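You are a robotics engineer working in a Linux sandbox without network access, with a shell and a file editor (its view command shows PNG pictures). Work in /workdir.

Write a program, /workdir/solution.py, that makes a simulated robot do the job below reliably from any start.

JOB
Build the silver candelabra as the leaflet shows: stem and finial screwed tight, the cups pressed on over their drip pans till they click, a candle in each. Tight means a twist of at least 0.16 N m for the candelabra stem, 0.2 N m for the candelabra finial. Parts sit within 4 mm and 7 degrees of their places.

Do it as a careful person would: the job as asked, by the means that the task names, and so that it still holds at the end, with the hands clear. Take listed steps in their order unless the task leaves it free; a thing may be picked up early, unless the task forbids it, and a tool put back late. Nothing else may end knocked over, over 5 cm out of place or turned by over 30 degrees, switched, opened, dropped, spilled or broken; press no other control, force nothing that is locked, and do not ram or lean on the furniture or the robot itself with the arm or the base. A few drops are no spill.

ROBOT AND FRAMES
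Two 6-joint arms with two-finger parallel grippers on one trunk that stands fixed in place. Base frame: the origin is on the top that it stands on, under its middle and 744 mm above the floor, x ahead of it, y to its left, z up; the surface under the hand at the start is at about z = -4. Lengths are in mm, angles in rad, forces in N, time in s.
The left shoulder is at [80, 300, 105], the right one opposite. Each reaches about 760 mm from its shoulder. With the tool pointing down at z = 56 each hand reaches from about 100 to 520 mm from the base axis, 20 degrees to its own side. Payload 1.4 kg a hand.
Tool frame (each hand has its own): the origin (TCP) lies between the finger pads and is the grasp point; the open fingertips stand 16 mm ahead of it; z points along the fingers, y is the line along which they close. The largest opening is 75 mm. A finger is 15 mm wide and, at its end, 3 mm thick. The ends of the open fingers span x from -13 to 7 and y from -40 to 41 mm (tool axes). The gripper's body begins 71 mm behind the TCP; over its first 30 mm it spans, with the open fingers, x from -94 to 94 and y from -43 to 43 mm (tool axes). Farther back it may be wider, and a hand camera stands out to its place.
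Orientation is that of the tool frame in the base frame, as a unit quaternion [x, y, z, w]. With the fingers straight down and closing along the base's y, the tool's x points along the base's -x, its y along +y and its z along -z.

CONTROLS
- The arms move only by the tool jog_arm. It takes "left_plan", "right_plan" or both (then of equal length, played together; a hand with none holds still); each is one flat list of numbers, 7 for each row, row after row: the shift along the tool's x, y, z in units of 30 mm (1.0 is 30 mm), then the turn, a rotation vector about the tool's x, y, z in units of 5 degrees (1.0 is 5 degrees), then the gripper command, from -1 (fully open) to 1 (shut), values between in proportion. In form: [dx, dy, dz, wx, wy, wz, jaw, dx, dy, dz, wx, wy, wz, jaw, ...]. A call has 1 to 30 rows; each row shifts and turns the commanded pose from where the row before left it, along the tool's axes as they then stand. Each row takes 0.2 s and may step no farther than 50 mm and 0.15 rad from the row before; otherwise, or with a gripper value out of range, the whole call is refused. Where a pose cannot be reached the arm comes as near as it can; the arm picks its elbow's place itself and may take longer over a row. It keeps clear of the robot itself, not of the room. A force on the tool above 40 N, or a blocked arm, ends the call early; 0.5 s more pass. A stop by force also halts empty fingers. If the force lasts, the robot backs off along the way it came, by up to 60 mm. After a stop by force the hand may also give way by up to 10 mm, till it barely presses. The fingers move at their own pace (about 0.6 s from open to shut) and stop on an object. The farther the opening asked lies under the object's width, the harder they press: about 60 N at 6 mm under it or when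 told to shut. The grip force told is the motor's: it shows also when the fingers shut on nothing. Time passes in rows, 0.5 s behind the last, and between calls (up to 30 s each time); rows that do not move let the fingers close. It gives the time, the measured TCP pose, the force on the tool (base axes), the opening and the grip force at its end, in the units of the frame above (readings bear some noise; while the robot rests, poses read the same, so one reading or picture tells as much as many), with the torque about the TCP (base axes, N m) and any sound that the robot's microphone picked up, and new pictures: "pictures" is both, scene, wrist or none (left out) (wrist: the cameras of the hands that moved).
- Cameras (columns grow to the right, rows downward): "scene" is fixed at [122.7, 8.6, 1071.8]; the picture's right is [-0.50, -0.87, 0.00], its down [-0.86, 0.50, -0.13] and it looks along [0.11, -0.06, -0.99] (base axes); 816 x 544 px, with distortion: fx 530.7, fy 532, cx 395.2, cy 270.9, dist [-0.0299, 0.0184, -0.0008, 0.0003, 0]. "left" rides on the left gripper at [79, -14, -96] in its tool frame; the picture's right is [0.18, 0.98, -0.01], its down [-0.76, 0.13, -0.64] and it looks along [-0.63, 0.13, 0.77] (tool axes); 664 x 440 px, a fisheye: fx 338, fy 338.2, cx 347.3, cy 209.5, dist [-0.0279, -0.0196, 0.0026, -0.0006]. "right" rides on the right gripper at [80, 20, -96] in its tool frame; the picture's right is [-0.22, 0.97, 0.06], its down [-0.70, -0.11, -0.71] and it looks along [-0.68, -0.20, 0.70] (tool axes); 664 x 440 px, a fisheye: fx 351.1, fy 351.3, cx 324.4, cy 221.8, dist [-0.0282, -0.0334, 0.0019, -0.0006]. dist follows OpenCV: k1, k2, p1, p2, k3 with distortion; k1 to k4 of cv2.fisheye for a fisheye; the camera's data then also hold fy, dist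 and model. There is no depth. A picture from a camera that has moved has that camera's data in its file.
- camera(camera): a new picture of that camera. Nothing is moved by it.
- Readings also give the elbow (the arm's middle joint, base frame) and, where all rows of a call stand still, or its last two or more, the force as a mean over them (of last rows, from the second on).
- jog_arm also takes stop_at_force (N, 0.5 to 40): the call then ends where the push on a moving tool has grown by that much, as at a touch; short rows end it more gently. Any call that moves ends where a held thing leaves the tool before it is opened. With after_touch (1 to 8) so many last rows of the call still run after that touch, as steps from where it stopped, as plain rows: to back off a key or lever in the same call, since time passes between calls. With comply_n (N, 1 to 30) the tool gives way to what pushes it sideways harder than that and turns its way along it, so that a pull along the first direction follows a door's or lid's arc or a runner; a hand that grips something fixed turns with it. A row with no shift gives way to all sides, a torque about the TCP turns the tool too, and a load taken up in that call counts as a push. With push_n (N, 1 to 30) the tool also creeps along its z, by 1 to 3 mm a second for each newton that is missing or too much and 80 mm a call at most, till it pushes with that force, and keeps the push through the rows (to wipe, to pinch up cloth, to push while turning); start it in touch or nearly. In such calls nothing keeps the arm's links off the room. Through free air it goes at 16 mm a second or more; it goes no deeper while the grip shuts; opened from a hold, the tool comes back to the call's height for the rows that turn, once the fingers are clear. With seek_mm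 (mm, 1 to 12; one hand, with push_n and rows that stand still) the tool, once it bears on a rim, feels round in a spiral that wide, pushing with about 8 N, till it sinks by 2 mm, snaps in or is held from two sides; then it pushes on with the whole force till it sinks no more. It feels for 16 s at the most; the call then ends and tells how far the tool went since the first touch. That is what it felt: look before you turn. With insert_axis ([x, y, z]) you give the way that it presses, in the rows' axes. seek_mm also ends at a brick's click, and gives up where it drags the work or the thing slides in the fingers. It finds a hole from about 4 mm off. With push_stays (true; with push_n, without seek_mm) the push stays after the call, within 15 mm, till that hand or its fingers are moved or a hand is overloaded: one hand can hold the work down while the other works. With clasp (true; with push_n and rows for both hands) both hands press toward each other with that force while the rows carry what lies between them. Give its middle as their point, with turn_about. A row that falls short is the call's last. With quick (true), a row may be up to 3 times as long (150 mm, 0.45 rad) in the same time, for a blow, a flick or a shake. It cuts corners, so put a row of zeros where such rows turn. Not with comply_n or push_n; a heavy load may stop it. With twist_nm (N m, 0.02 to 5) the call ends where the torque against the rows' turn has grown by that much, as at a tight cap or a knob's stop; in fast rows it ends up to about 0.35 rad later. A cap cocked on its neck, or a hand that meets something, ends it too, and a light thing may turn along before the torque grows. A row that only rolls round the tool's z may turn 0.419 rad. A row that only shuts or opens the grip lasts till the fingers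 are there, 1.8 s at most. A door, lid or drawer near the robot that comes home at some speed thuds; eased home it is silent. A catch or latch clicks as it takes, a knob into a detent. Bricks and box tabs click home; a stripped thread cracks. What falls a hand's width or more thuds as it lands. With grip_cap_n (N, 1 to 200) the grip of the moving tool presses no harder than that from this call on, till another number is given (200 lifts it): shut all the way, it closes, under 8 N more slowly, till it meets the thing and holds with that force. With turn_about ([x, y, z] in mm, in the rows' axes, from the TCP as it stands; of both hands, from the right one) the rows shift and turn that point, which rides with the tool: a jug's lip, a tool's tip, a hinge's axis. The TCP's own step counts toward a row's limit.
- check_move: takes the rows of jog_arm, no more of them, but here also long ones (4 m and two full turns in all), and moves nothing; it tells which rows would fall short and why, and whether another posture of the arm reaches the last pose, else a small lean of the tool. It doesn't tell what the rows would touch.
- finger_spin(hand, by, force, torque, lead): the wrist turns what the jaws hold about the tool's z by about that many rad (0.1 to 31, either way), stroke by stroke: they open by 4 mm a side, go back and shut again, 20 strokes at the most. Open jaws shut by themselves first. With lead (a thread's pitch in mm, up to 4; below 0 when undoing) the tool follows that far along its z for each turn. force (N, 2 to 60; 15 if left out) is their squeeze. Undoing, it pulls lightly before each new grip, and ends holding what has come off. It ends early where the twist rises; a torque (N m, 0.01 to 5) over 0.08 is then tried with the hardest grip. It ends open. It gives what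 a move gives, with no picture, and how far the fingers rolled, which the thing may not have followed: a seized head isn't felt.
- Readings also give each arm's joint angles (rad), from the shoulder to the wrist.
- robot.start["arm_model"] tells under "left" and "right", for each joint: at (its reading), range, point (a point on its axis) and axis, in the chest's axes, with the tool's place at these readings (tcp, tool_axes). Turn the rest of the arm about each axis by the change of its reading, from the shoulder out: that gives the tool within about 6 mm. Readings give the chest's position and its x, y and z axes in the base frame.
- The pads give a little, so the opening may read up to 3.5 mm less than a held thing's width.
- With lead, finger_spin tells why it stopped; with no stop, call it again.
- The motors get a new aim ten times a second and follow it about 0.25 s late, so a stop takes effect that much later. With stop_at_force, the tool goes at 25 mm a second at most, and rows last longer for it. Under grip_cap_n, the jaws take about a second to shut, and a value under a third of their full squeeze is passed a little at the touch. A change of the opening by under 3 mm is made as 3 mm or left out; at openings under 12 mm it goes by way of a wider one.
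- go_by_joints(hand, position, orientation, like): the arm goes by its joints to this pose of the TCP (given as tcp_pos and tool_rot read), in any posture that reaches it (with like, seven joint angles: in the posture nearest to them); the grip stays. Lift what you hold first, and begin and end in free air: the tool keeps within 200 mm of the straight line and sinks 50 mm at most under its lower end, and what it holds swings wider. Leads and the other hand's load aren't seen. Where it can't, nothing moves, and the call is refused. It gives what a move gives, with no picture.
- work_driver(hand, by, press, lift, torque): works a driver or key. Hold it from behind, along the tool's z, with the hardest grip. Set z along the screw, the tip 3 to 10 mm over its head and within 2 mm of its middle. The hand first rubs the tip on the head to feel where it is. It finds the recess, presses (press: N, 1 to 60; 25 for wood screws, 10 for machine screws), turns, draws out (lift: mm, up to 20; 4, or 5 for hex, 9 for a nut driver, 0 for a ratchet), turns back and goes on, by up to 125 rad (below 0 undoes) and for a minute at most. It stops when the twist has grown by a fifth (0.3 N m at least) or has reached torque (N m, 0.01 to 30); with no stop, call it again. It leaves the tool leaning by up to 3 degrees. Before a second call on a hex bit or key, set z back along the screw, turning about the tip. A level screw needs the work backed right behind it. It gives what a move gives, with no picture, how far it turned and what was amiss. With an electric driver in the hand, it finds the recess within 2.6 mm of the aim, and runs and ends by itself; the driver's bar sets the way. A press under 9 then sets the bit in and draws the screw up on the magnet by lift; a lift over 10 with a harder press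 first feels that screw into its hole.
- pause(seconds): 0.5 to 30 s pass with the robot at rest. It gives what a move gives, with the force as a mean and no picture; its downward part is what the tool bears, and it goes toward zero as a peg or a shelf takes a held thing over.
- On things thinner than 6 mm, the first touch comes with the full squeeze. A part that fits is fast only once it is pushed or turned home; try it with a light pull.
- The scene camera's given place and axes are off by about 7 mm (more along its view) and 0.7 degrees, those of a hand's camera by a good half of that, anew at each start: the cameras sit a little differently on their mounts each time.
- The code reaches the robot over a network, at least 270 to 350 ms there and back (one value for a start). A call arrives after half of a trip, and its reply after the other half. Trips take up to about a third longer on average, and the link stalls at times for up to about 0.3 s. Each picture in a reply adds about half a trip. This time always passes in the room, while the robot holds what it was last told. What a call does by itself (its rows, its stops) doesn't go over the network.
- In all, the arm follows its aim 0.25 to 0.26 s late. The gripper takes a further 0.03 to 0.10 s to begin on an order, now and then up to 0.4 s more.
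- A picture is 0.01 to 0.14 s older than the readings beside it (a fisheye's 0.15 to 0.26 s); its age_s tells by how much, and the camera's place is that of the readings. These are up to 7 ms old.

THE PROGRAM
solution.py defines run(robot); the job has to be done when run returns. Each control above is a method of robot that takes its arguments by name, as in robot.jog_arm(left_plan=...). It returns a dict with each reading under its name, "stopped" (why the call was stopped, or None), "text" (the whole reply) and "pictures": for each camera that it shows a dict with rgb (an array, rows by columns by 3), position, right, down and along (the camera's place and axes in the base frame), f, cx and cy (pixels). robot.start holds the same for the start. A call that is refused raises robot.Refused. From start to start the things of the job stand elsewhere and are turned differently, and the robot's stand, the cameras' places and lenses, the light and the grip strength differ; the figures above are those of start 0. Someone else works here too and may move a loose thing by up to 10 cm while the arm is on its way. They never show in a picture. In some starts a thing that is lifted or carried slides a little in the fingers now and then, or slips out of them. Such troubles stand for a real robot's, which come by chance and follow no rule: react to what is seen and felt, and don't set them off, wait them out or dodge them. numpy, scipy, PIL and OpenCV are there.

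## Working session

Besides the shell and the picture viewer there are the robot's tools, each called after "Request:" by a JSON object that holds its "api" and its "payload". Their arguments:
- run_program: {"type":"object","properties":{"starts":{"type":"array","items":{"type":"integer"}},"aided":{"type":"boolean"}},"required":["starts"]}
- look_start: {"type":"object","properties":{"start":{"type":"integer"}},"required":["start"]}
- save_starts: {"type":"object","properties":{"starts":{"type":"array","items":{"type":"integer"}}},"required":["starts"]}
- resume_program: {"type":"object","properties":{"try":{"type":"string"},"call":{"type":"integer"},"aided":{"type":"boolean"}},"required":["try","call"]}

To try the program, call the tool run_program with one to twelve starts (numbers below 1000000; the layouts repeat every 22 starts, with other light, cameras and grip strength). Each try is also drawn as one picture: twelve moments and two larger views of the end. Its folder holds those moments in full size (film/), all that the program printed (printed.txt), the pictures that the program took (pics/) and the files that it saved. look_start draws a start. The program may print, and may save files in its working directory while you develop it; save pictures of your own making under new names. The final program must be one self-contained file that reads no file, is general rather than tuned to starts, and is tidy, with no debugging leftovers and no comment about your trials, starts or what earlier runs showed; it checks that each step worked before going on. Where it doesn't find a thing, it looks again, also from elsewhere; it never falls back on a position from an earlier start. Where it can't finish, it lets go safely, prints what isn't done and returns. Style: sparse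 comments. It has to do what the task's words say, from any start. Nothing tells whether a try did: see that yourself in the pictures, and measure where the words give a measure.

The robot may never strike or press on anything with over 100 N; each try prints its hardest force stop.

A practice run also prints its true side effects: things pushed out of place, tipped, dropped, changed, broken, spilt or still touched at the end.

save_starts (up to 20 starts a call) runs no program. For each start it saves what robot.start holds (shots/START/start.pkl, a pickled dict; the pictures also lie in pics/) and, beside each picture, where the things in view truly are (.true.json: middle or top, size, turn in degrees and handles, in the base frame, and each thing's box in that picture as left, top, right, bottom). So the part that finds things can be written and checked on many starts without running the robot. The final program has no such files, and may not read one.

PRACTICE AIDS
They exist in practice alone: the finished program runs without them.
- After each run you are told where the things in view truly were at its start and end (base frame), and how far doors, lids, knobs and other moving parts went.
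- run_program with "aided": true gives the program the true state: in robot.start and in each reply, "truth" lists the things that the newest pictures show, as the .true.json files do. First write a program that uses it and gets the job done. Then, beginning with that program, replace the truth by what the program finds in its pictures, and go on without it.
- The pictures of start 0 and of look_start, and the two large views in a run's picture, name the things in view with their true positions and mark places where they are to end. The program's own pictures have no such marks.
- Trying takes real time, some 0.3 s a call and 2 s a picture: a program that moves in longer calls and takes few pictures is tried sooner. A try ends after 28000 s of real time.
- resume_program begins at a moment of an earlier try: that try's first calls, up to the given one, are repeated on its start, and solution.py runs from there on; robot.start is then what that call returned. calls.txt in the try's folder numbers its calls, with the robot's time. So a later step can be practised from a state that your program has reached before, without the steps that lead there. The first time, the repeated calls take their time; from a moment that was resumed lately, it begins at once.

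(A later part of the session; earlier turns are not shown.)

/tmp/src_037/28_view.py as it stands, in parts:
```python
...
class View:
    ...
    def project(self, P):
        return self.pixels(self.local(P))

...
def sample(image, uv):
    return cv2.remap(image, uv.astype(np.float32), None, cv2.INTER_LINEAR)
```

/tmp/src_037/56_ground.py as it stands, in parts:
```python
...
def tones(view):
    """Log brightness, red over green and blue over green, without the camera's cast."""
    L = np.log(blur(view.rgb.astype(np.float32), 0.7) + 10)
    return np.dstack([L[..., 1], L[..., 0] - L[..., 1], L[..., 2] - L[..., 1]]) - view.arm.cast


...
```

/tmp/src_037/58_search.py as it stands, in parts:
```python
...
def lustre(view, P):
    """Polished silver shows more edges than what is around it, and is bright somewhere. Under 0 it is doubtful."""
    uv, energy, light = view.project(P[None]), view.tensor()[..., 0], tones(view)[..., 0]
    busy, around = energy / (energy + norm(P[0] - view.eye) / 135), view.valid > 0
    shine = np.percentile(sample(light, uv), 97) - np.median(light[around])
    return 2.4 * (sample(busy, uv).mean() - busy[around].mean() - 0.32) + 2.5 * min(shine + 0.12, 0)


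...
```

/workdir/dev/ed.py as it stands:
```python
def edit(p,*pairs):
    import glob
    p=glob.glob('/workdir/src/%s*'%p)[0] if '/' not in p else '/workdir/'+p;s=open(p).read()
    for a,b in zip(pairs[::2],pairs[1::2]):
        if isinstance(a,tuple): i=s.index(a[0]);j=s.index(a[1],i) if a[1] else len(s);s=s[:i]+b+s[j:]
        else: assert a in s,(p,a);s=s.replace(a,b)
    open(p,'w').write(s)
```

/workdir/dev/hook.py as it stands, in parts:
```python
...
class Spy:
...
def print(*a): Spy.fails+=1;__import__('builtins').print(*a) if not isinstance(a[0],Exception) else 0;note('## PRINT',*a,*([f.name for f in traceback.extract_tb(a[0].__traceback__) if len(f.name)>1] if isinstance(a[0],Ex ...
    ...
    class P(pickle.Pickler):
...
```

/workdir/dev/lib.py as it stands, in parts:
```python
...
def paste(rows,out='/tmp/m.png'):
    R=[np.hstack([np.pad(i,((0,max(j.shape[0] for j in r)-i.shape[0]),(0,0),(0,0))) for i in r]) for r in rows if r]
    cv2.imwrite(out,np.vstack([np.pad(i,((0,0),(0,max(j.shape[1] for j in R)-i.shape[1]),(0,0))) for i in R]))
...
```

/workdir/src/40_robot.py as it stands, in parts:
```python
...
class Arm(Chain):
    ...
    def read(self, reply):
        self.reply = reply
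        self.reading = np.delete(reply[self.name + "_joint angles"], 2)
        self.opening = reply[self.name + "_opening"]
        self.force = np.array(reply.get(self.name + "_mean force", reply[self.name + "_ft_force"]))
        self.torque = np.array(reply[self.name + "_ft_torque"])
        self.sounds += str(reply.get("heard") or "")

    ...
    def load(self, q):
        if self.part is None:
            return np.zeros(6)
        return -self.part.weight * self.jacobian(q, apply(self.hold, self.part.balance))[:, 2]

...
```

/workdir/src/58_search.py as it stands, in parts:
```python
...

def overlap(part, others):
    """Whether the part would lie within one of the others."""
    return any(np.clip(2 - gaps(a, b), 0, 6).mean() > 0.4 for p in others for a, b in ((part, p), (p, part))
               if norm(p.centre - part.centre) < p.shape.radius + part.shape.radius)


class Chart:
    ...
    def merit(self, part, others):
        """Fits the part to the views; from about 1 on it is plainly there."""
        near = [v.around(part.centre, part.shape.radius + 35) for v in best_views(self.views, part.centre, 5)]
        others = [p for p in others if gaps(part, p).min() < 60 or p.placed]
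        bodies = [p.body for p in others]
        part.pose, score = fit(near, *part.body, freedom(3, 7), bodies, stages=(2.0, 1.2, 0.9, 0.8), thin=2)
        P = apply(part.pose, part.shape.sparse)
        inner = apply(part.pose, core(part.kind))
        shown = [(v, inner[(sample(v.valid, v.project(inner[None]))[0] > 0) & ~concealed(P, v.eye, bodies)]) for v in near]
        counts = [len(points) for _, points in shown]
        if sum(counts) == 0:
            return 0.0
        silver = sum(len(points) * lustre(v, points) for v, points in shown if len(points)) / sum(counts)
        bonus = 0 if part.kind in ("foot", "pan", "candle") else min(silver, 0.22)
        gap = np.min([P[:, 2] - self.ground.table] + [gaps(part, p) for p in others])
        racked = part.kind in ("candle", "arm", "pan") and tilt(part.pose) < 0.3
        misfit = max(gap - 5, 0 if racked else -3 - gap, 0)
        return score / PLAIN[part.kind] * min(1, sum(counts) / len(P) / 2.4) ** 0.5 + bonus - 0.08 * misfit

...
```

```bash
cd /workdir && cat > /tmp/a.py <<'E'
exec(open('/workdir/dev/lib.py').read())
O=sum((pickle.load(open(f'/tmp/pn{k}.pkl','rb')) for k in (0,1)),[])
print(len({o[0] for o in O}),'starts')
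T=np.array([[o[3],*o[4]] for o in O if o[1] and o[3]>1]);print(len(T));print(np.percentile(T,[0,5,50,95,100],axis=0))
for o in O:
    if not o[1]: print(o[0],o[2].round(),'%.2f'%o[3],o[4])
F=[o[5][0] for o in O if not o[1]];R=[o[5][0] for o in sorted([o for o in O if o[1] and o[3]>1],key=lambda o:o[4][0])][:14]
paste([F[:14],F[14:28],R])
E
python3 /tmp/a.py
```

```text
38 starts
152
[[ 1.05 -0.8   4.73  5.11 -0.2   0.18 -0.05 -0.09]
 [ 1.28 -0.69  4.87  5.26 -0.07  0.26 -0.03 -0.03]
 [ 1.44 -0.57  5.06  5.45  0.3   0.67 -0.    0.01]
 [ 1.59 -0.45  5.26  5.54  0.45  0.84  0.03  0.05]
 [ 1.64 -0.35  5.35  5.57  0.53  0.87  0.05  0.08]]
114 [352. 583.  18.] 0.96 [-0.47  4.02  4.58 -0.87 -0.3  -0.11 -0.09]
114 [341. 493.  18.] 1.18 [-0.27  3.98  4.69 -1.02 -0.3  -0.18 -0.09]
114 [269. 572.  12.] 0.93 [-0.31  4.35  5.03 -0.65  0.04 -0.13 -0.03]
116 [188. 369.   7.] 0.80 [-0.43  4.63  5.18 -0.5   0.06 -0.19 -0.06]
116 [272. 214.  22.] 1.17 [-1.09  4.59  4.77 -0.42 -0.24 -0.27 -0.08]
120 [273. 512.  13.] 0.81 [-0.49  4.36  4.99 -0.7  -0.07 -0.19 -0.05]
130 [ 527. -640.   21.] 0.89 [-0.05  4.48  4.83 -0.18  0.16 -0.08  0.22]
25 [452. 581.  23.] 0.94 [-0.24  3.94  4.66 -1.09 -0.37 -0.11 -0.13]
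33 [450. 535.  23.] 0.94 [-0.3   4.12  4.83 -0.94 -0.23 -0.15 -0.1 ]
37 [432. 167.  19.] 0.82 [-0.42  4.18  4.57 -0.42 -0.03 -0.1   0.23]
69 [453. 582.  23.] 1.01 [-0.57  3.92  4.63 -1.16 -0.45 -0.03 -0.14]
69 [578. 201.  12.] 0.82 [-0.35  4.97  5.13  0.1   0.26  0.19 -0.11]
69 [344. 582.  11.] 0.92 [-0.24  4.56  5.1  -0.57 -0.03 -0.11 -0.06]
78 [322. 344.  21.] 1.04 [-0.45  4.39  5.01 -0.79 -0.17 -0.16 -0.07]
78 [303. 248.  19.] 1.14 [-0.91  4.81  4.99 -0.39 -0.2  -0.28 -0.04]
82 [347. 317.  13.] 0.88 [-0.58  4.36  4.93 -0.7  -0.13 -0.18 -0.04]
82 [373. 154.  19.] 0.87 [-1.01  4.65  4.86 -0.34 -0.13 -0.25 -0.04]
86 [ 527. -639.   22.] 0.93 [-0.07  4.24  4.63 -0.18  0.21 -0.07  0.21]
3 [452. 581.  23.] 1.14 [-0.35  4.03  4.8  -1.07 -0.3  -0.12 -0.15]
3 [578. 201.  11.] 0.80 [-0.38  5.05  5.21  0.18  0.33  0.14 -0.13]
11 [452. 535.  23.] 0.99 [-0.29  3.84  4.8  -1.16 -0.2  -0.09 -0.15]
11 [436. 440.  24.] 0.89 [-0.43  4.52  4.91 -0.48 -0.09 -0.22 -0.1 ]
15 [432. 167.  15.] 0.83 [-0.36  4.32  4.62 -0.33 -0.03 -0.1   0.22]
115 [247. 453.  27.] 1.05 [-0.42  4.34  5.06 -0.81 -0.09 -0.2  -0.08]
117 [311. 446.  22.] 1.07 [-0.13  4.41  5.05 -0.78 -0.13 -0.21 -0.06]
117 [196. 423.   5.] 0.86 [-0.82  4.93  5.28 -0.36 -0.01 -0.08 -0.03]
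121 [452. 534.  24.] 0.93 [-0.37  3.83  4.81 -1.17 -0.19 -0.1  -0.14]
22 [388. 630.  22.] 1.04 [-0.37  3.83  4.7  -1.17 -0.29 -0.03 -0.18]
26 [353. 582.  20.] 1.04 [-0.3   4.14  4.9  -0.95 -0.19 -0.15 -0.15]
26 [265. 573.   9.] 0.83 [-0.68  4.46  5.07 -0.75 -0.14 -0.17 -0.08]
26 [465. 582.   0.] 0.84 [-0.32  4.93  5.27 -0.3   0.04 -0.2  -0.09]
36 [283. 688.  20.] 0.97 [-0.78  3.74  4.61 -1.22 -0.35 -0.02 -0.16]
36 [292. 747.  17.] 1.27 [-0.91  3.81  4.5  -1.13 -0.43  0.04 -0.15]
66 [388. 631.  21.] 0.83 [-0.85  3.98  4.54 -1.06 -0.51 -0.02 -0.13]
73 [311. 445.  24.] 1.01 [-0.27  4.16  4.85 -0.88 -0.2  -0.2  -0.08]
81 [432. 166.  14.] 0.84 [-0.28  4.36  4.64 -0.27  0.02 -0.09  0.22]
85 [382. 223.  18.] 0.85 [-0.82  4.7   4.97 -0.35 -0.08 -0.29 -0.07]
5 [161. 197.  26.] 0.81 [-0.01  4.58  5.01 -0.04  0.39 -0.    0.07]
5 [246. 453.  28.] 0.89 [-0.58  4.26  4.87 -0.76 -0.15 -0.2  -0.13]
13 [322. 412.  17.] 1.09 [-0.34  4.41  5.04 -0.67 -0.04 -0.18 -0.09]
21 [327. 385.  26.] 0.93 [-0.43  4.24  4.91 -0.73 -0.05 -0.22 -0.1 ]
21 [395. 379.  17.] 0.88 [-0.63  4.26  4.83 -0.86 -0.29 -0.28 -0.09]
```

View /tmp/m.png

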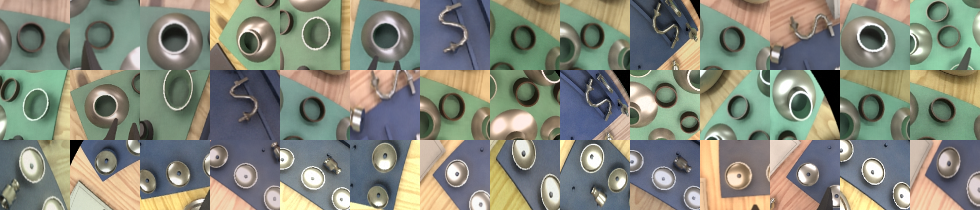

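```bash
cd /workdir && cat > /tmp/e.py <<'E'
exec(open('/workdir/dev/ed.py').read())
edit('58','''def overlap(part, others):''','''def pallor(view, P):
    """A pan is bright and has no colour. Under 0 it is doubtful."""
    light, red, _ = sample(tones(view), view.project(P[None]))[0].T
    return min(np.percentile(light, 90) - 5.2, 0) + 3 * min(0.07 - abs(np.median(red)), 0)


def overlap(part, others):''',
'''        silver = sum(len(points) * lustre(v, points) for v, points in shown if len(points)) / sum(counts)
        bonus = 0 if part.kind in ("foot", "pan", "candle") else min(silver, 0.22)''',
'''        looks = pallor if part.kind == "pan" else lustre
        silver = sum(len(points) * looks(v, points) for v, points in shown if len(points)) / sum(counts)
        bonus = 0 if part.kind in ("foot", "candle") else min(silver, 0.22)''')
E
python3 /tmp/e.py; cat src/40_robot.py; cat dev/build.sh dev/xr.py
```

```text
# ---------------------------------------------------------------- moving a soft arm

STIFFNESS = np.array([80, 80, 80, 10, 10, 10]) * 1000.0
FRICTION = np.array([0.33, 1.0, 0.9, 0.75, 0.7, 0.55]) * DEG
SLACK = np.array([0.16, 0.05, 0.05, 0.09, 0.15, 0.23]) * DEG
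FLEX = np.array([0, 0.06, 0, 0.5, 0.3, 0]) * DEG / 1000
SCATTER = np.array([0.08, 0.25, 0.25, 0.2, 0.2, 0.15]) * DEG
SUBSETS = np.array(list(itertools.product((0, 1), repeat=6)))
HAND_WEIGHT, HAND_CENTRE = 10.8, (-31, 0, -112)


class Arm(Chain):
    """Paths are given in true joint angles; the aim is set ahead of them by friction and load."""

    def __init__(self, name, robot):
        super().__init__(name)
        self.robot, self.other, self.cast = robot, None, np.zeros(3, np.float32)
        self.part, self.hold, self.width, self.next_postures, self.sounds = None, None, 0.0, [], ""
        self.read(robot.start)
        self.aim, self.drive, self.bias, self.aim_known = self.reading.copy(), np.zeros(6), np.zeros((2, 6)), True
        self.offset, self.flex, self.jaw, self.grip_cap = np.zeros(6), FLEX, 75.0, 200
        self.correction = np.zeros(3)
        self.mount = inv(self.forward(self.reading)) @ View(robot.start["pictures"][name]).pose

    def read(self, reply):
        self.reply = reply
        self.reading = np.delete(reply[self.name + "_joint angles"], 2)
        self.opening = reply[self.name + "_opening"]
        self.force = np.array(reply.get(self.name + "_mean force", reply[self.name + "_ft_force"]))
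        self.torque = np.array(reply[self.name + "_ft_torque"])
        self.sounds += str(reply.get("heard") or "")

    def correct(self, error):
        """Takes the hand to be that much off where the joints put it, while it stays about here."""
        self.root, self.correction = shifted(self.root, error), self.correction + error

    def check_hold(self):
        if self.part is not None and self.opening < max(0.4 * self.width, self.width - 17):
            part, self.part = self.part, None
            raise Lost(part, self.pose()[:3, 3])

    def load(self, q):
        if self.part is None:
            return np.zeros(6)
        return -self.part.weight * self.jacobian(q, apply(self.hold, self.part.balance))[:, 2]

    def bend(self, q):
        return self.flex * (self.load(q) - HAND_WEIGHT * self.jacobian(q, HAND_CENTRE)[:, 2])

    def joints(self):
        wound = np.clip((self.aim - self.reading) / (0.5 * DEG), -1, 1)
        return self.reading + self.offset + self.bend(self.reading) - SLACK * wound

    def pose(self):
        return self.forward(self.joints())

    def aim_for(self, q, drive, force=(0, 0, 0), point=(0, 0, 0)):
        lead = self.jacobian(q, point)[:, :3] @ force * (1 / STIFFNESS + FLEX) - self.load(q) / STIFFNESS
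        lead += drive * FRICTION + ((1 - drive) * self.bias[0] + (1 + drive) * self.bias[1]) / 2
        return q - self.offset - self.bend(q) + lead + SLACK * np.clip(lead / (0.5 * DEG), -1, 1)

    def send(self, aims, rest=2, **options):
        """Plays the aims, one row each unless the step is too long for that."""
        path = [self.aim]
        for aim in np.clip(np.reshape(aims, (-1, 6)), LOW - 0.01, HIGH + 0.01):
            if not np.abs(self.inverse(self.forward(aim)) - aim).max() < 1e-3:
                raise Blocked("the pose is out of reach")
            step = inv(self.forward(path[-1])) @ self.forward(aim)
            count = int(max(norm(step[:3, 3]) / 46, norm(rotvec(step[:3, :3])) / 0.138)) + 1
            path += list(np.linspace(path[-1], aim, count + 1)[1:])
        path = np.array(path + path[-1:] * rest)
        T = self.forward(path)
        steps = inv(T[:-1]) @ T[1:]
        rows = columns(steps[:, :3, 3] / 30, rotvec(steps[:, :3, :3]) / (5 * DEG), [1 - self.jaw / 37.5]).round(9)
        for start in range(0, len(rows), 30):
            last = min(start + 30, len(rows))
            plan = {self.name + "_plan": rows[start:last].ravel().tolist()}
            self.read(self.robot.jog_arm(**plan, **(options if last == len(rows) else {})))
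            self.aim = path[last]
            trouble = self.reply["stopped"] or next((v for k, v in self.reply.items() if "out of reach" in k), None)
            if trouble:
                self.aim, self.drive, self.aim_known = self.reading.copy(), np.zeros(6), False
                if "held thing" in trouble:
                    self.read(self.robot.pause(seconds=1.5))
            self.check_hold()
            if trouble:
                raise Blocked(f"the {self.name} arm stopped: {trouble}")

    def follow(self, path, push=0.0, point=(0, 0, 0), rest=2, way=-UP, **options):
        if play(np.asarray(path) - self.offset).min() < -0.1:
            raise Blocked("the path is out of reach")
        aims = []
        for before, q, force in zip([self.joints(), *path], path, np.broadcast_to(push, len(path))):
            self.drive = np.clip(self.drive + (q - before) / (0.1 * DEG), -1, 1)
            aims.append(self.aim_for(q, self.drive, force * way, point))
        self.send(aims, rest, **options)

    def towards(self, poses, point=(0, 0, 0)):
        """Joint path through the poses; where a joint is at its end, the tool leans about its point instead."""
        path, scale = [self.joints()], np.array([1, 1, 1, 25, 25, 25])
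        low, high = np.maximum(LOW + self.offset + 0.02, [-9, -9, 0.3, -9, -9, -9]), HIGH + self.offset - 0.02
        for goal, q in zip(poses, self.inverse(np.array(poses))):
            if not np.all((low < q) & (q < high)):
                q = path[-1]
                for _ in range(4):
                    error = difference(self.forward(q), goal, point) * scale
                    rates = np.vstack([(self.jacobian(q, point) * scale).T, 5 * np.eye(6)])
                    q = q + lsq_linear(rates, np.r_[error, 0 * q], (low - q, high - q)).x
            path.append(q)
        return path[1:]

    def line(self, goal, pace=12.0, start=None, point=(0, 0, 0)):
        """Joint path along a straight line, in rows of about that many mm."""
        start = self.pose() if start is None else start
        shift, turn = norm(difference(start, goal).reshape(2, 3))
        return self.towards(straight(start, goal, int(max(shift, 200 * turn) / pace) + 1), point)

    def rows_through(self, corners):
        """A joint path through the corners, cut into rows that slow down at both ends."""
        if not np.isfinite(corners).all():
            raise Blocked("the path is out of reach")
        Q = np.vstack([corners[:1]] + [np.linspace(a, b, 30)[1:] for a, b in zip(corners, corners[1:])])
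        T = self.forward(Q)
        steps = inv(T[:-1]) @ T[1:]
        length = np.max([norm(steps[:, :3, 3]) / 40, norm(rotvec(steps[:, :3, :3])) / 0.125,
                         np.abs(np.diff(Q, axis=0)).max(1) / 0.16], axis=0)
        s = np.r_[0, np.cumsum(length + 1e-9)]
        pace = np.r_[0.5, np.ones(int(s[-1])), 0.6, 0.25]
        at = np.cumsum(pace) / pace.sum() * s[-1]
        return list(np.stack([np.interp(at, s, q) for q in Q.T], 1))

    def learn(self, wanted, stuck=False):
        """After a move through free air, adapts the lead of each joint in the direction it went."""
        change = 0.6 * (wanted - self.joints()) + 0.3 * DEG * self.drive * stuck
        self.bias = np.clip(self.bias + change * [self.drive < -0.9, self.drive > 0.9], -1.5 * DEG, 1.5 * DEG)

    def trim(self, goal, point=(0, 0, 0), tolerance=(1, 1, 2, 2, 2, 2.5), tries=5):
        """Brings a point of the tool within so many mm and degrees, moving as few joints as will do."""
        scale = np.array(tolerance) * [1, 1, 1, DEG, DEG, DEG]
        goal = self.forward(self.towards([goal], point)[0])
        for _ in range(tries):
            q, error = self.joints(), difference(self.pose(), goal, point) / scale
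            parts = self.jacobian(q, point) / scale * SUBSETS[..., None]
            steps = np.linalg.solve(parts @ parts.swapaxes(1, 2) + 30 * np.eye(6), (parts @ error)[..., None])
            misses = norm((steps * parts).sum(1) - error) ** 2 + ((SCATTER[:, None] * parts) ** 2).sum((1, 2))
            step = steps[misses.argmin(), :, 0]
            if norm(error) < 1 or not step.any():
                return
            self.drive, before = np.where(step == 0, 0.4 * self.drive, np.sign(step)), self.reading
            self.send([self.aim_for(q + step, self.drive)], rest=2)
            self.learn(q + step, np.abs(self.reading - before) < 0.03 * DEG)

    def back_out(self, path):
        """Goes some rows back along a path on which it has been stopped."""
        gone = path[:norm(np.array(path) - self.joints()).argmin()]
        self.settle()
        if gone:
            self.follow(gone[:-6:-1])

    def relax(self):
        self.drive = np.zeros(6)
        self.send([self.aim_for(self.joints(), self.drive)], 1)

    def grip(self, opening, force=None, rest=1):
        self.jaw = float(np.clip(opening, 0, 75))
        options = {} if force in (None, self.grip_cap) else {"grip_cap_n": force}
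        self.grip_cap = force or self.grip_cap
        self.send([], rest, **options)

    def settle(self):
        """Rows are relative and their sum drifts; this tells the arm its aim outright."""
        T = inv(self.root) @ self.forward(self.aim)
        try:
            self.read(self.robot.go_by_joints(
                hand=self.name, position=T[:3, 3].tolist(), like=np.insert(self.aim, 2, 0).tolist(),
                orientation=Rotation.from_matrix(T[:3, :3]).as_quat().tolist()))
            self.aim_known = True
        except self.robot.Refused:
            self.send([], 2)
cd /workdir; cat src/*.py dev/hook.py $(for f in $@; do echo dev/$f.py; done) > solution.py; python3 -c "import runpy;runpy.run_path('solution.py')"
STOP=lambda k,B:Spy.fails>=7 or Spy.now>4500
```

```bash
cd /workdir && cat src/50_room.py; cat src/26_grasps.py
```

```text
# ---------------------------------------------------------------- keeping clear

def finger_points():
    points = []
    for z in (16, 11, 5, -2, -9, -16, -24, -33, -43, -54):
        edge = np.interp(-z, [-16, -5, 2, 15, 30, 40, 47], [-6, -13, -18, -32, -50, -70, -94])
        for x in np.linspace(edge, 7.5, int((7.5 - edge) / (9.5 - 0.2 * z)) + 2):
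            points += [(x, 0, z), (x, min(8.6 - 0.35 * z, 26), z)]
    return np.array(points)


def beads(a, b, count, radius):
    return columns(np.linspace(a, b, count), [radius])


FINGER_POINTS = finger_points()
STAND = np.vstack([beads((60, y - 80, 30), (60, y + 80, 30), 5, 45) for y in (-300, 300)] + [(-20, 0, 60, 70)])
PARKED = np.array([-0.7, -0.35, 1.8, 0.95, np.pi / 2, 0])


def arm_balls(arm, q):
    """Centres and radii of balls that cover the arm, the hand and its camera."""
    camera = (88, 17 * arm.side, -106)
    by_link = ([beads((0, -16, z), (0, 16, z), 2, 31) for z in np.linspace(0, 264, 8)],
               [beads((50, 0, 55), (245, 0, 60), 6, 36)],
               [beads((50, 0, -74), (78, 0, -74), 2, 35), beads((40, 0, -25), (40, 0, -25), 1, 30)],
               [beads((-44, 0, -95), (-44, 0, -175), 4, 32), beads(camera, camera, 1, 20),
                beads((0, 0, -110), camera, 5, 9)] + [beads((-84, y, -74), (-3, y, -74), 5, 12) for y in (-33, 0, 33)])
    by_link = [np.vstack(balls) for balls in by_link]
    return (np.concatenate([apply(T, balls[:, :3]) for T, balls in zip(arm.links(q), by_link)], -2),
            np.concatenate([balls[:, 3] for balls in by_link]))


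def elbow_room(arm, Q, opening, now=False):
    """How far the arm is from where the robot stops it for its own sake, in units of 8 mm."""
    def body(arm, Q, opening):
        corners = FINGER_CORNERS[[1, 5, 7]] + np.broadcast_to(opening, len(Q))[:, None, None] * [0, 0.5, 0]
        corners = np.hstack([corners, corners[:, :2].mean(1, keepdims=True)])
        balls, radii = arm_balls(arm, Q)
        return np.hstack([balls, apply(arm.forward(Q), np.hstack([corners, corners * [1, -1, 1]]))]), np.r_[radii, [9] * 8]

    other, least = arm.other, np.inf
    postures = np.array([other.joints(), *other.next_postures] if now else [PARKED])
    (mine, radii), theirs = body(arm, Q, opening), body(other, postures, other.opening if now else 14)[0].reshape(-1, 3)
    wide = np.tile(radii + np.where(np.arange(len(radii)) < 22, 26, 10), len(postures))
    for centres, radius, start in ((theirs, wide, 8), (mine[:, :14], radii[:14] + 7, 22), (mine[:, :14], radii[:14] + 14, -8),
                                   (STAND[:, :3], STAND[:, 3], 16)):
        A, B = mine[:, start:], np.swapaxes(centres, -1, -2)
        squares = (A * A).sum(-1, keepdims=True) - 2 * A @ B + (B * B).sum(-2, keepdims=True)
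        least = np.minimum(least, ((np.sqrt(np.abs(squares)) - radius).min(-1) - radii[start:]).min(-1))
    return least / 8


def robot_in(view):
    """The robot's own bodies as they stood for that view."""
    arm, other = view.arm, view.arm.other
    balls, radii = arm_balls(arm, view.joints[0])
    return [*hand_bodies(view.pose @ inv(arm.mount), view.openings[0]), (Balls(balls[:14], radii[:14]), np.eye(4)),
            *hand_bodies(other.forward(view.joints[1]), view.openings[1]),
            (Balls(*arm_balls(other, view.joints[1])), np.eye(4))]


class Room:
    """The table, the parts on it, and all else as a map of heights."""
    CELL, CORNER, SIZE = 8.0, np.array([-120.0, -920.0]), (124, 214)

    def __init__(self, arms):
        self.arms, self.parts, self.fixtures, self.rng = arms, [], [Part("mast", np.eye(4))], np.random.default_rng(1)
        ahead = table_grid(self.CELL, 0)[..., 0]
        self.set_map(0.0, np.where(ahead > 540, 300, 112) * (ahead > 60))

    def set_map(self, table, heights):
        self.table, self.heights = table, heights
        solid = (np.arange(48) + 0.5) * self.CELL < heights[..., None]
        solid[0, 0, 0] = True
        self.gap = np.float32(ndimage.distance_transform_edt(~solid) - 0.5 * ndimage.distance_transform_edt(solid)) * self.CELL

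    @contextlib.contextmanager
    def imagining(self, parts):
        real, self.parts = self.parts, parts
        try:
            yield
        finally:
            self.parts = real

    def cells(self, P):
        at = ((P - [*self.CORNER, self.table]) / self.CELL).astype(int)
        return tuple(np.moveaxis(np.clip(at, 0, np.array(self.gap.shape) - 1), -1, 0))

    def distance(self, P, reach, parts):
        """Distance from points to the nearest thing; beyond their reach it may be too large."""
        d = np.minimum(self.gap[self.cells(P)], P[..., 2] - self.table)
        bottom = P[..., 2] - reach
        at = np.nonzero(bottom < max((p.top for p in parts), default=0))
        order = np.argsort(bottom[at])
        at = tuple(a[order] for a in at)
        X, bottom, reach, least = P[at], bottom[at], np.broadcast_to(reach, d.shape)[at], d[at]
        for part in parts:
            offset = X[:np.searchsorted(bottom, part.top)] - part.centre
            near = np.nonzero(offset[:, 0] ** 2 + offset[:, 1] ** 2 < (part.breadth + reach[:len(offset)]) ** 2)[0]
            if len(near):
                least[near] = np.minimum(least[near], part.shape.distance((X[near] - part.pose[:3, 3]) @ part.pose[:3, :3]))
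        d[at] = least
        return d

    def sight(self, point, eyes, parts):
        """The least room along the lines from the point to the eyes."""
        return self.distance(point + (eyes - point)[:, None] * np.linspace(0.1, 0.8, 12)[:, None], 20, parts).min(1)

    def clearance(self, arm, Q, opening, parts=None, now=False):
        """Room around the arm in each posture, in units of what is needed; under 0 it touches.

        Unless it is for now, the hand is empty and the other arm parked."""
        parts = [p for p in self.parts if p is not arm.part] if parts is None else parts
        tool = arm.forward(Q)
        finger = FINGER_POINTS + np.broadcast_to(opening, len(Q))[:, None, None] * [0, 0.5, 0]
        balls, radii = arm_balls(arm, Q)
        points = [balls[:, 8:], apply(tool, finger), apply(tool, finger * [1, -1, 1])]
        need = [np.where(radii[8:] > 30, 10, 6), *[1 + 0.06 * norm(FINGER_POINTS - 16 * UP)] * 2]
        if now and arm.part is not None:
            points.append(apply(tool @ arm.hold, arm.part.shape.sparse[::3]))
            need.append(np.full(points[-1].shape[1], 6))
        P, need = np.concatenate(points, 1), np.concatenate(need)
        size = np.r_[radii[8:], np.zeros(len(need) - len(radii[8:]))]
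        d = self.distance(P, size + 5 * need, parts + self.fixtures)
        return np.minimum(((d - size) / need).min(1), elbow_room(arm, Q, opening, now))

    def route(self, arm, goal, tried=0):
        """Corners of a joint path to the goal."""
        start, rng = arm.joints(), np.random.default_rng(tried)
        if play(goal) < 0:
            raise Blocked("the goal is out of reach")
        opening = max(arm.opening, arm.jaw)
        ends = self.clearance(arm, np.array([start, goal]), opening, now=True)

        def shortfall(corners):
            Q = np.vstack([np.linspace(a, b, int(np.abs((a - b) * [2, 2, 2, 1, 1, 1]).max() / 0.08) + 2)
                           for a, b in zip(corners, corners[1:])])
            wanted = np.minimum(ends[0] + 8 * norm(Q - start), ends[1] + 8 * norm(Q - goal)) - 0.5
            folded = outreach(Q).min() < min(25, *outreach(Q[[0, -1]])) - 8
            return np.max(np.minimum(wanted, 3) - self.clearance(arm, Q, opening, now=True)) + 9 * folded

        best = (shortfall([start, goal]) if not tried else np.inf, [start, goal])
        for attempt in range(150):
            if best[0] <= attempt / 100:
                break
            shares = np.array([[0.5]] if attempt % 2 else [[0.15], [0.85]])
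            vias = start + shares * (goal - start)
            vias += min(1, 0.2 + attempt / 40) * (rng.normal(0, 0.35, vias.shape) + [0, -0.5, -0.15, 0, 0, 0])
            vias = np.clip(vias, np.maximum(LOW + 0.1, [-9, -0.6, 0.5, -9, -9, -9]), HIGH - 0.1)
            corners = [start, *vias, goal]
            if np.abs(arm.inverse(arm.forward(vias)) - vias).max() < 1e-3:
                best = min(best, (shortfall(corners), corners), key=first)
        if best[0] > 2.7:
            raise Blocked("there is no clear way")
        return np.array(best[1])

    def viewpoints(self, arm, focus, rate, near=165, far=340, now=True):
        """Clear postures whose camera has the focus in view, best first, and their costs."""
        count = 5000
        Q = self.rng.uniform([-0.8, 0.2, 1.5, -0.3, 0.6, -1.8], [0.8, 0.2, 1.5, 2.2, 2.54, 1.8], (count, 6))
        Q[:, 0] += arm.side * heading(focus - arm.base)
        R = (arm.forward(Q) @ arm.mount)[:, :3, :3]
        ray = unit(self.rng.uniform([-0.45, -0.42, 1], [0.45, -0.15, 1], (count, 3)))
        eyes = focus - (R @ ray[..., None])[..., 0] * self.rng.uniform(near, far, (count, 1))
        Q = arm.inverse(frame(R, eyes) @ inv(arm.mount))
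        Q, eyes = Q[strain(Q) < 5], eyes[strain(Q) < 5]
        cost = rate(eyes) + strain(Q) + 0.1 * norm(Q - arm.joints())
        best = np.argsort(cost)[:300]
        Q, eyes, cost = Q[best], eyes[best], cost[best]
        room = self.clearance(arm, Q, arm.opening, now=now) if len(Q) else cost
        cost = cost + 0.3 * np.maximum(5 - room, 0)
        best = np.argsort(np.where(room > 2.9, cost, np.inf))[:(room > 2.9).sum()]
        return Q[best], eyes[best], cost[best]


# ---------------------------------------------------------------- choosing holds

BACK, DETOUR, HOPELESS = frame(p=(0, 0, -45)), 3.0, 40
PADS = np.array([(7.5, 0, 16), (-6, 0, 16), (7.5, 4, 2), (-15, 4, 2), (7.5, 10, -14), (-12, 10, -14), (-31, 10, -14)])
HAND_CORNERS = np.array([(7.5, 0, 16), (-6, 0, 16), (-94, 26, -47), (7.5, 36, -66), (-76, 0, -180), (105, 15, -95)])


def strain(q, margin=0.0):
    """The cost of postures near the joints' ends or stretched out."""
    stretched = np.maximum(0.62 - q[..., 2], 0) / 0.2 + np.maximum(np.abs(q[..., 4] - np.pi / 2) - 0.9, 0) / 0.3
    cramped = np.maximum(0.25 + margin - play(q), 0) / (0.25 - margin)
    folded = np.maximum(60 - outreach(q), 0) / 25
    return np.where((play(q) > 0.04) & (folded < 1.5), cramped ** 2 + stretched ** 2 + folded ** 2, np.inf)


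def crowding(clearance):
    return np.maximum(2.5 - clearance, 0) ** 2 / 3 + 8 * np.maximum(0.3 - clearance, 0)


def lowest(tool, opening):
    """The height of the hand's lowest corner."""
    x, y, z, height = np.moveaxis(tool[..., 2, :], -1, 0)
    return height + (np.stack([x, -abs(y), z], -1) @ HAND_CORNERS.T).min(-1) - abs(y) * opening / 2


def lies(pose):
    return 0.6 < tilt(pose) < 2.5


def wedge(tool):
    """Where one finger is much the lower, the shift that brings it close up to the part."""
    return 4.5 * np.sign(tool[..., 2:3, 1]) * np.clip(4 * abs(tool[..., 2:3, 1]) - 1, 0, 1) * tool[..., :3, 1]


def hold_costs(room, arm, part, pose, lift, wanted=slice(None), holds=None, roughly=False, margin=0.0):
    """What it costs this arm to have the part at that pose in each grasp, and to come and go."""
    grasps = GRASPS[part.kind]
    opening, itself, makeshift = np.array([0 if arm.part is None else arm.opening + 12]), [], True
    if holds is None:
        holds, opening, itself = grasps.poses[wanted], grasps.opening[wanted], [Part(part.kind, pose)]
        makeshift = ~grasps.proper[wanted][:, None, None]
    tool = pose @ holds
    tool[..., :3, 3] += wedge(tool) * makeshift * lies(pose)
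    height = lowest(tool, opening[:, None]) - room.table
    at = (tool[..., 2, 2] < 0.2) & (height > -3)
    Q, cost = np.zeros((3, *at.shape, 6)), np.full(at.shape, np.inf)
    Q[:, at] = arm.inverse(np.stack([tool[at], tool[at] @ BACK, shifted(tool[at], lift)]))
    roll = abs(tool[at][:, 2, 1]) * lies(pose)
    cost[at] = strain(Q[:, at], margin).max(0) + (roll / 0.35) ** 2 + 100 * np.maximum(roll - 0.75, 0)
    if roughly:
        return cost + crowding(height)
    others = [p for p in room.parts if p is not part and norm(p.centre - pose[:3, 3]) < 450]
    for q, parts in ((Q[0], others + itself), (Q[1], others), (Q[2], others)):
        places = np.argwhere(cost < HOPELESS)
        for start in range(0, len(places), 100):
            at = tuple(places[start:start + 100].T)
            cost[at] += crowding(room.clearance(arm, q[at], opening[at[0]], parts) - 7 * margin)
    return np.where(cost < HOPELESS, cost, np.inf)


def passing_cost(giver, given, taken, width):
    """The cost of passing a part from hand to hand between those tool poses."""
    other, pads = inv(given) @ taken, [np.vstack([(PADS + [0, half, 0]) * [1, s, 1] for s in (-1, 1)]) for half in (width / 2, width / 2 + 6)]
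    gap = cdist(apply(other, pads[1]).reshape(-1, 3), pads[0]).reshape(*other.shape[:-2], -1).min(-1)
    crossed = np.maximum(giver.side * other[..., 1, 2], 0) ** 2 + np.maximum(-giver.side * other[..., 2, 1], 0) ** 2
    return DETOUR + (24 / (gap + 1)) ** 3 + ((tilt(other) - 1.75) / 0.55) ** 2 + 3 * crossed


def lift_for(part):
    """How far a part goes straight up before it is free."""
    return 35 if tilt(part.pose) < 0.5 and (part.kind in ("arm", "candle") or part.centre[2] > 70) else 14
WEIGHT = {"foot": 20, "stem": 3.6, "hub": 1.3, "finial": 1.6, "arm": 0.8, "pan": 0.4, "cup": 0.7, "candle": 0.25}
BALANCE = {"stem": (0, 0, 45), "finial": (0, 0, 31), "arm": (42, 0, 10)}


class Part:
    seat, fast, merit, examined, moves, presses = None, False, 0.0, False, 0, 0

    def __init__(self, kind, pose, shape=None):
        self.kind, self.shape, self.weight = kind, shape or SHAPES[kind], WEIGHT.get(kind)
        self.pose, self.balance = pose, np.array(BALANCE.get(kind, self.shape.centre), float)
        self.placed = kind == "foot"

    @property
    def pose(self):
        return self.body[1]

    @pose.setter
    def pose(self, pose):
        self.body, self.centre, skin = (self.shape, pose), apply(pose, self.shape.centre), apply(pose, self.shape.sparse)
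        self.top, self.breadth = skin[:, 2].max() + 3, norm((skin - self.centre)[:, :2]).max() + 3


# ---------------------------------------------------------------- ways to take hold

def across(lean, sink=None):
    """The tool gripping a rod that runs up the z axis, leaning so many degrees from straight above.

    The fingertips pass the rod's middle by sink mm."""
    R = about(1, lean * DEG) @ FLIP
    if sink is None:
        return frame(R) @ frame(p=(1, 0, -7))
    corner = R @ np.array([[7.5, 0, 16], [-6, 0, 16]]).T
    side = np.sign(lean)
    return frame(R, (-side * (sink + (side * corner[0]).min()), 0, -(R @ [0, 0, 16 - sink])[2]))


class Grasps:
    """Tool poses in the part's frame, by kind of hold and by the part's symmetry.

    Makeshift holds serve only to get a part out of a tight spot."""

    def __init__(self, holds, makeshift, turns, force=200, spare=9):
        poses, self.width, self.cost = (np.array(a) for a in zip(*holds, *makeshift))
        self.poses = frame(about(2, np.arange(turns) * 2 * np.pi / turns)) @ poses[:, None]
        self.proper, self.force = np.arange(len(poses)) < len(holds), force
        self.opening = np.minimum(self.width + 2 * np.where(self.proper, spare, 5), 75)


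def round_holds(height, width, leans, sink=None):
    return [(shifted(across(s * lean, sink if lean > 48 else None), height * UP), width, (lean / 60) ** 2)
            for lean in leans for s in (-1, 1)]


def pinches(*spots, sinks=(3.5, 7)):
    """Holds by the fingertips from all round. A spot is a middle, the turn of the closing line, a width and a cost."""
    return [(frame(R @ about(1, spin * DEG), middle) @ frame(p=(0, 0, sink - 16)), width, cost + 3 / sink)
            for middle, R, width, cost in spots for spin in range(0, 360, 9) for sink in sinks]


def waists(*spots, **options):
    return pinches(*[(height * UP, np.eye(3), width, cost) for height, width, cost in spots], **options)


def arm_holds():
    holds = []
    for x, z, slope, cost in ((30, 9.9, -52, 0), (37, 1.3, -51, 0.1), (49, -7, -17, 0.4), (62, -6.6, 22, 0.8), (71, -0.3, 56, 1.2)):
        station = frame(about(1, (90 - slope) * DEG), (x, 0, z))
        for roll, lean, sink in itertools.product((0, 45, 78, 90, 102, 135), (60, 75, 90, 105, 120), (3.5, 5.5)):
            for half, s in itertools.product((0, 180), (-1, 1)):
                pose = station @ frame(about(2, (roll + half) * DEG)) @ across(s * lean, sink)
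                holds.append((pose, 7.2, cost + 0.4 * (5.5 - sink) + 0.3 * abs(lean - 90) / 30))
    return holds


def arm_pinches():
    stations = ((0, -11, 0), (14, 22.3, 100), (34, 5, 141), (49, -7, 107), (62, -6.6, 68), (ARM_SPAN, 9, 0), (ARM_SPAN, 33, 0))
    return pinches(*[((x, 0, z), about(1, slope * DEG) @ about(2, s * roll * DEG), 7.2, 1) for x, z, slope in stations
                     for roll in (10, 40, 65, 90, 115, 140, 170) for s in (-1, 1)], sinks=(3,))


def pan_holds():
    return [(pose, width, cost + fee) for height, fee in ((8.5, 0), (12.5, 1.5))
            for pose, width, cost in round_holds(height, 52, (5, 12, 19, 26, 33, 40))]


def end_to_end(length):
    return [(frame(about(0, s * np.pi / 2), length / 2 * UP) @ frame(p=-7 * UP), length, 2) for s in (-1, 1)]


LEANS = (20, 30, 40, 53, 57, 61, 66, 72, 80, 90)
GRASPS = {
    "stem": Grasps(round_holds(45, 28.4, LEANS, 11), waists((40, 28.4, 0.2), (50, 28.4, 0.2), (59, 28.4, 2), (72, 24, 3), (20, 29, 3)), 24),
    "hub": Grasps(round_holds(13, 55.6, (5, 15, 25, 35, 45)),
                  waists((14, 55.6, 0)) + pinches(((21, 0, 13), np.eye(3), 14.8, 1)), 4),
    "finial": Grasps(round_holds(40, 26, LEANS, 10), waists((39, 26, 0), (7, 22, 1.5)), 24),
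    "arm": Grasps(arm_holds(), arm_pinches(), 1, spare=6),
    "pan": Grasps(pan_holds(), waists((8.5, 52, 0)), 24, force=25, spare=7),
    "cup": Grasps(round_holds(29, 27, LEANS, 10), waists((26, 27, 0), sinks=(0.7, 3.5, 7)) + end_to_end(38), 24),
    "candle": Grasps(round_holds(62, 20, LEANS, 7), waists((30, 20, 0.3), (55, 20, 0), (76, 20, 0.3)), 24, force=15),
}
```

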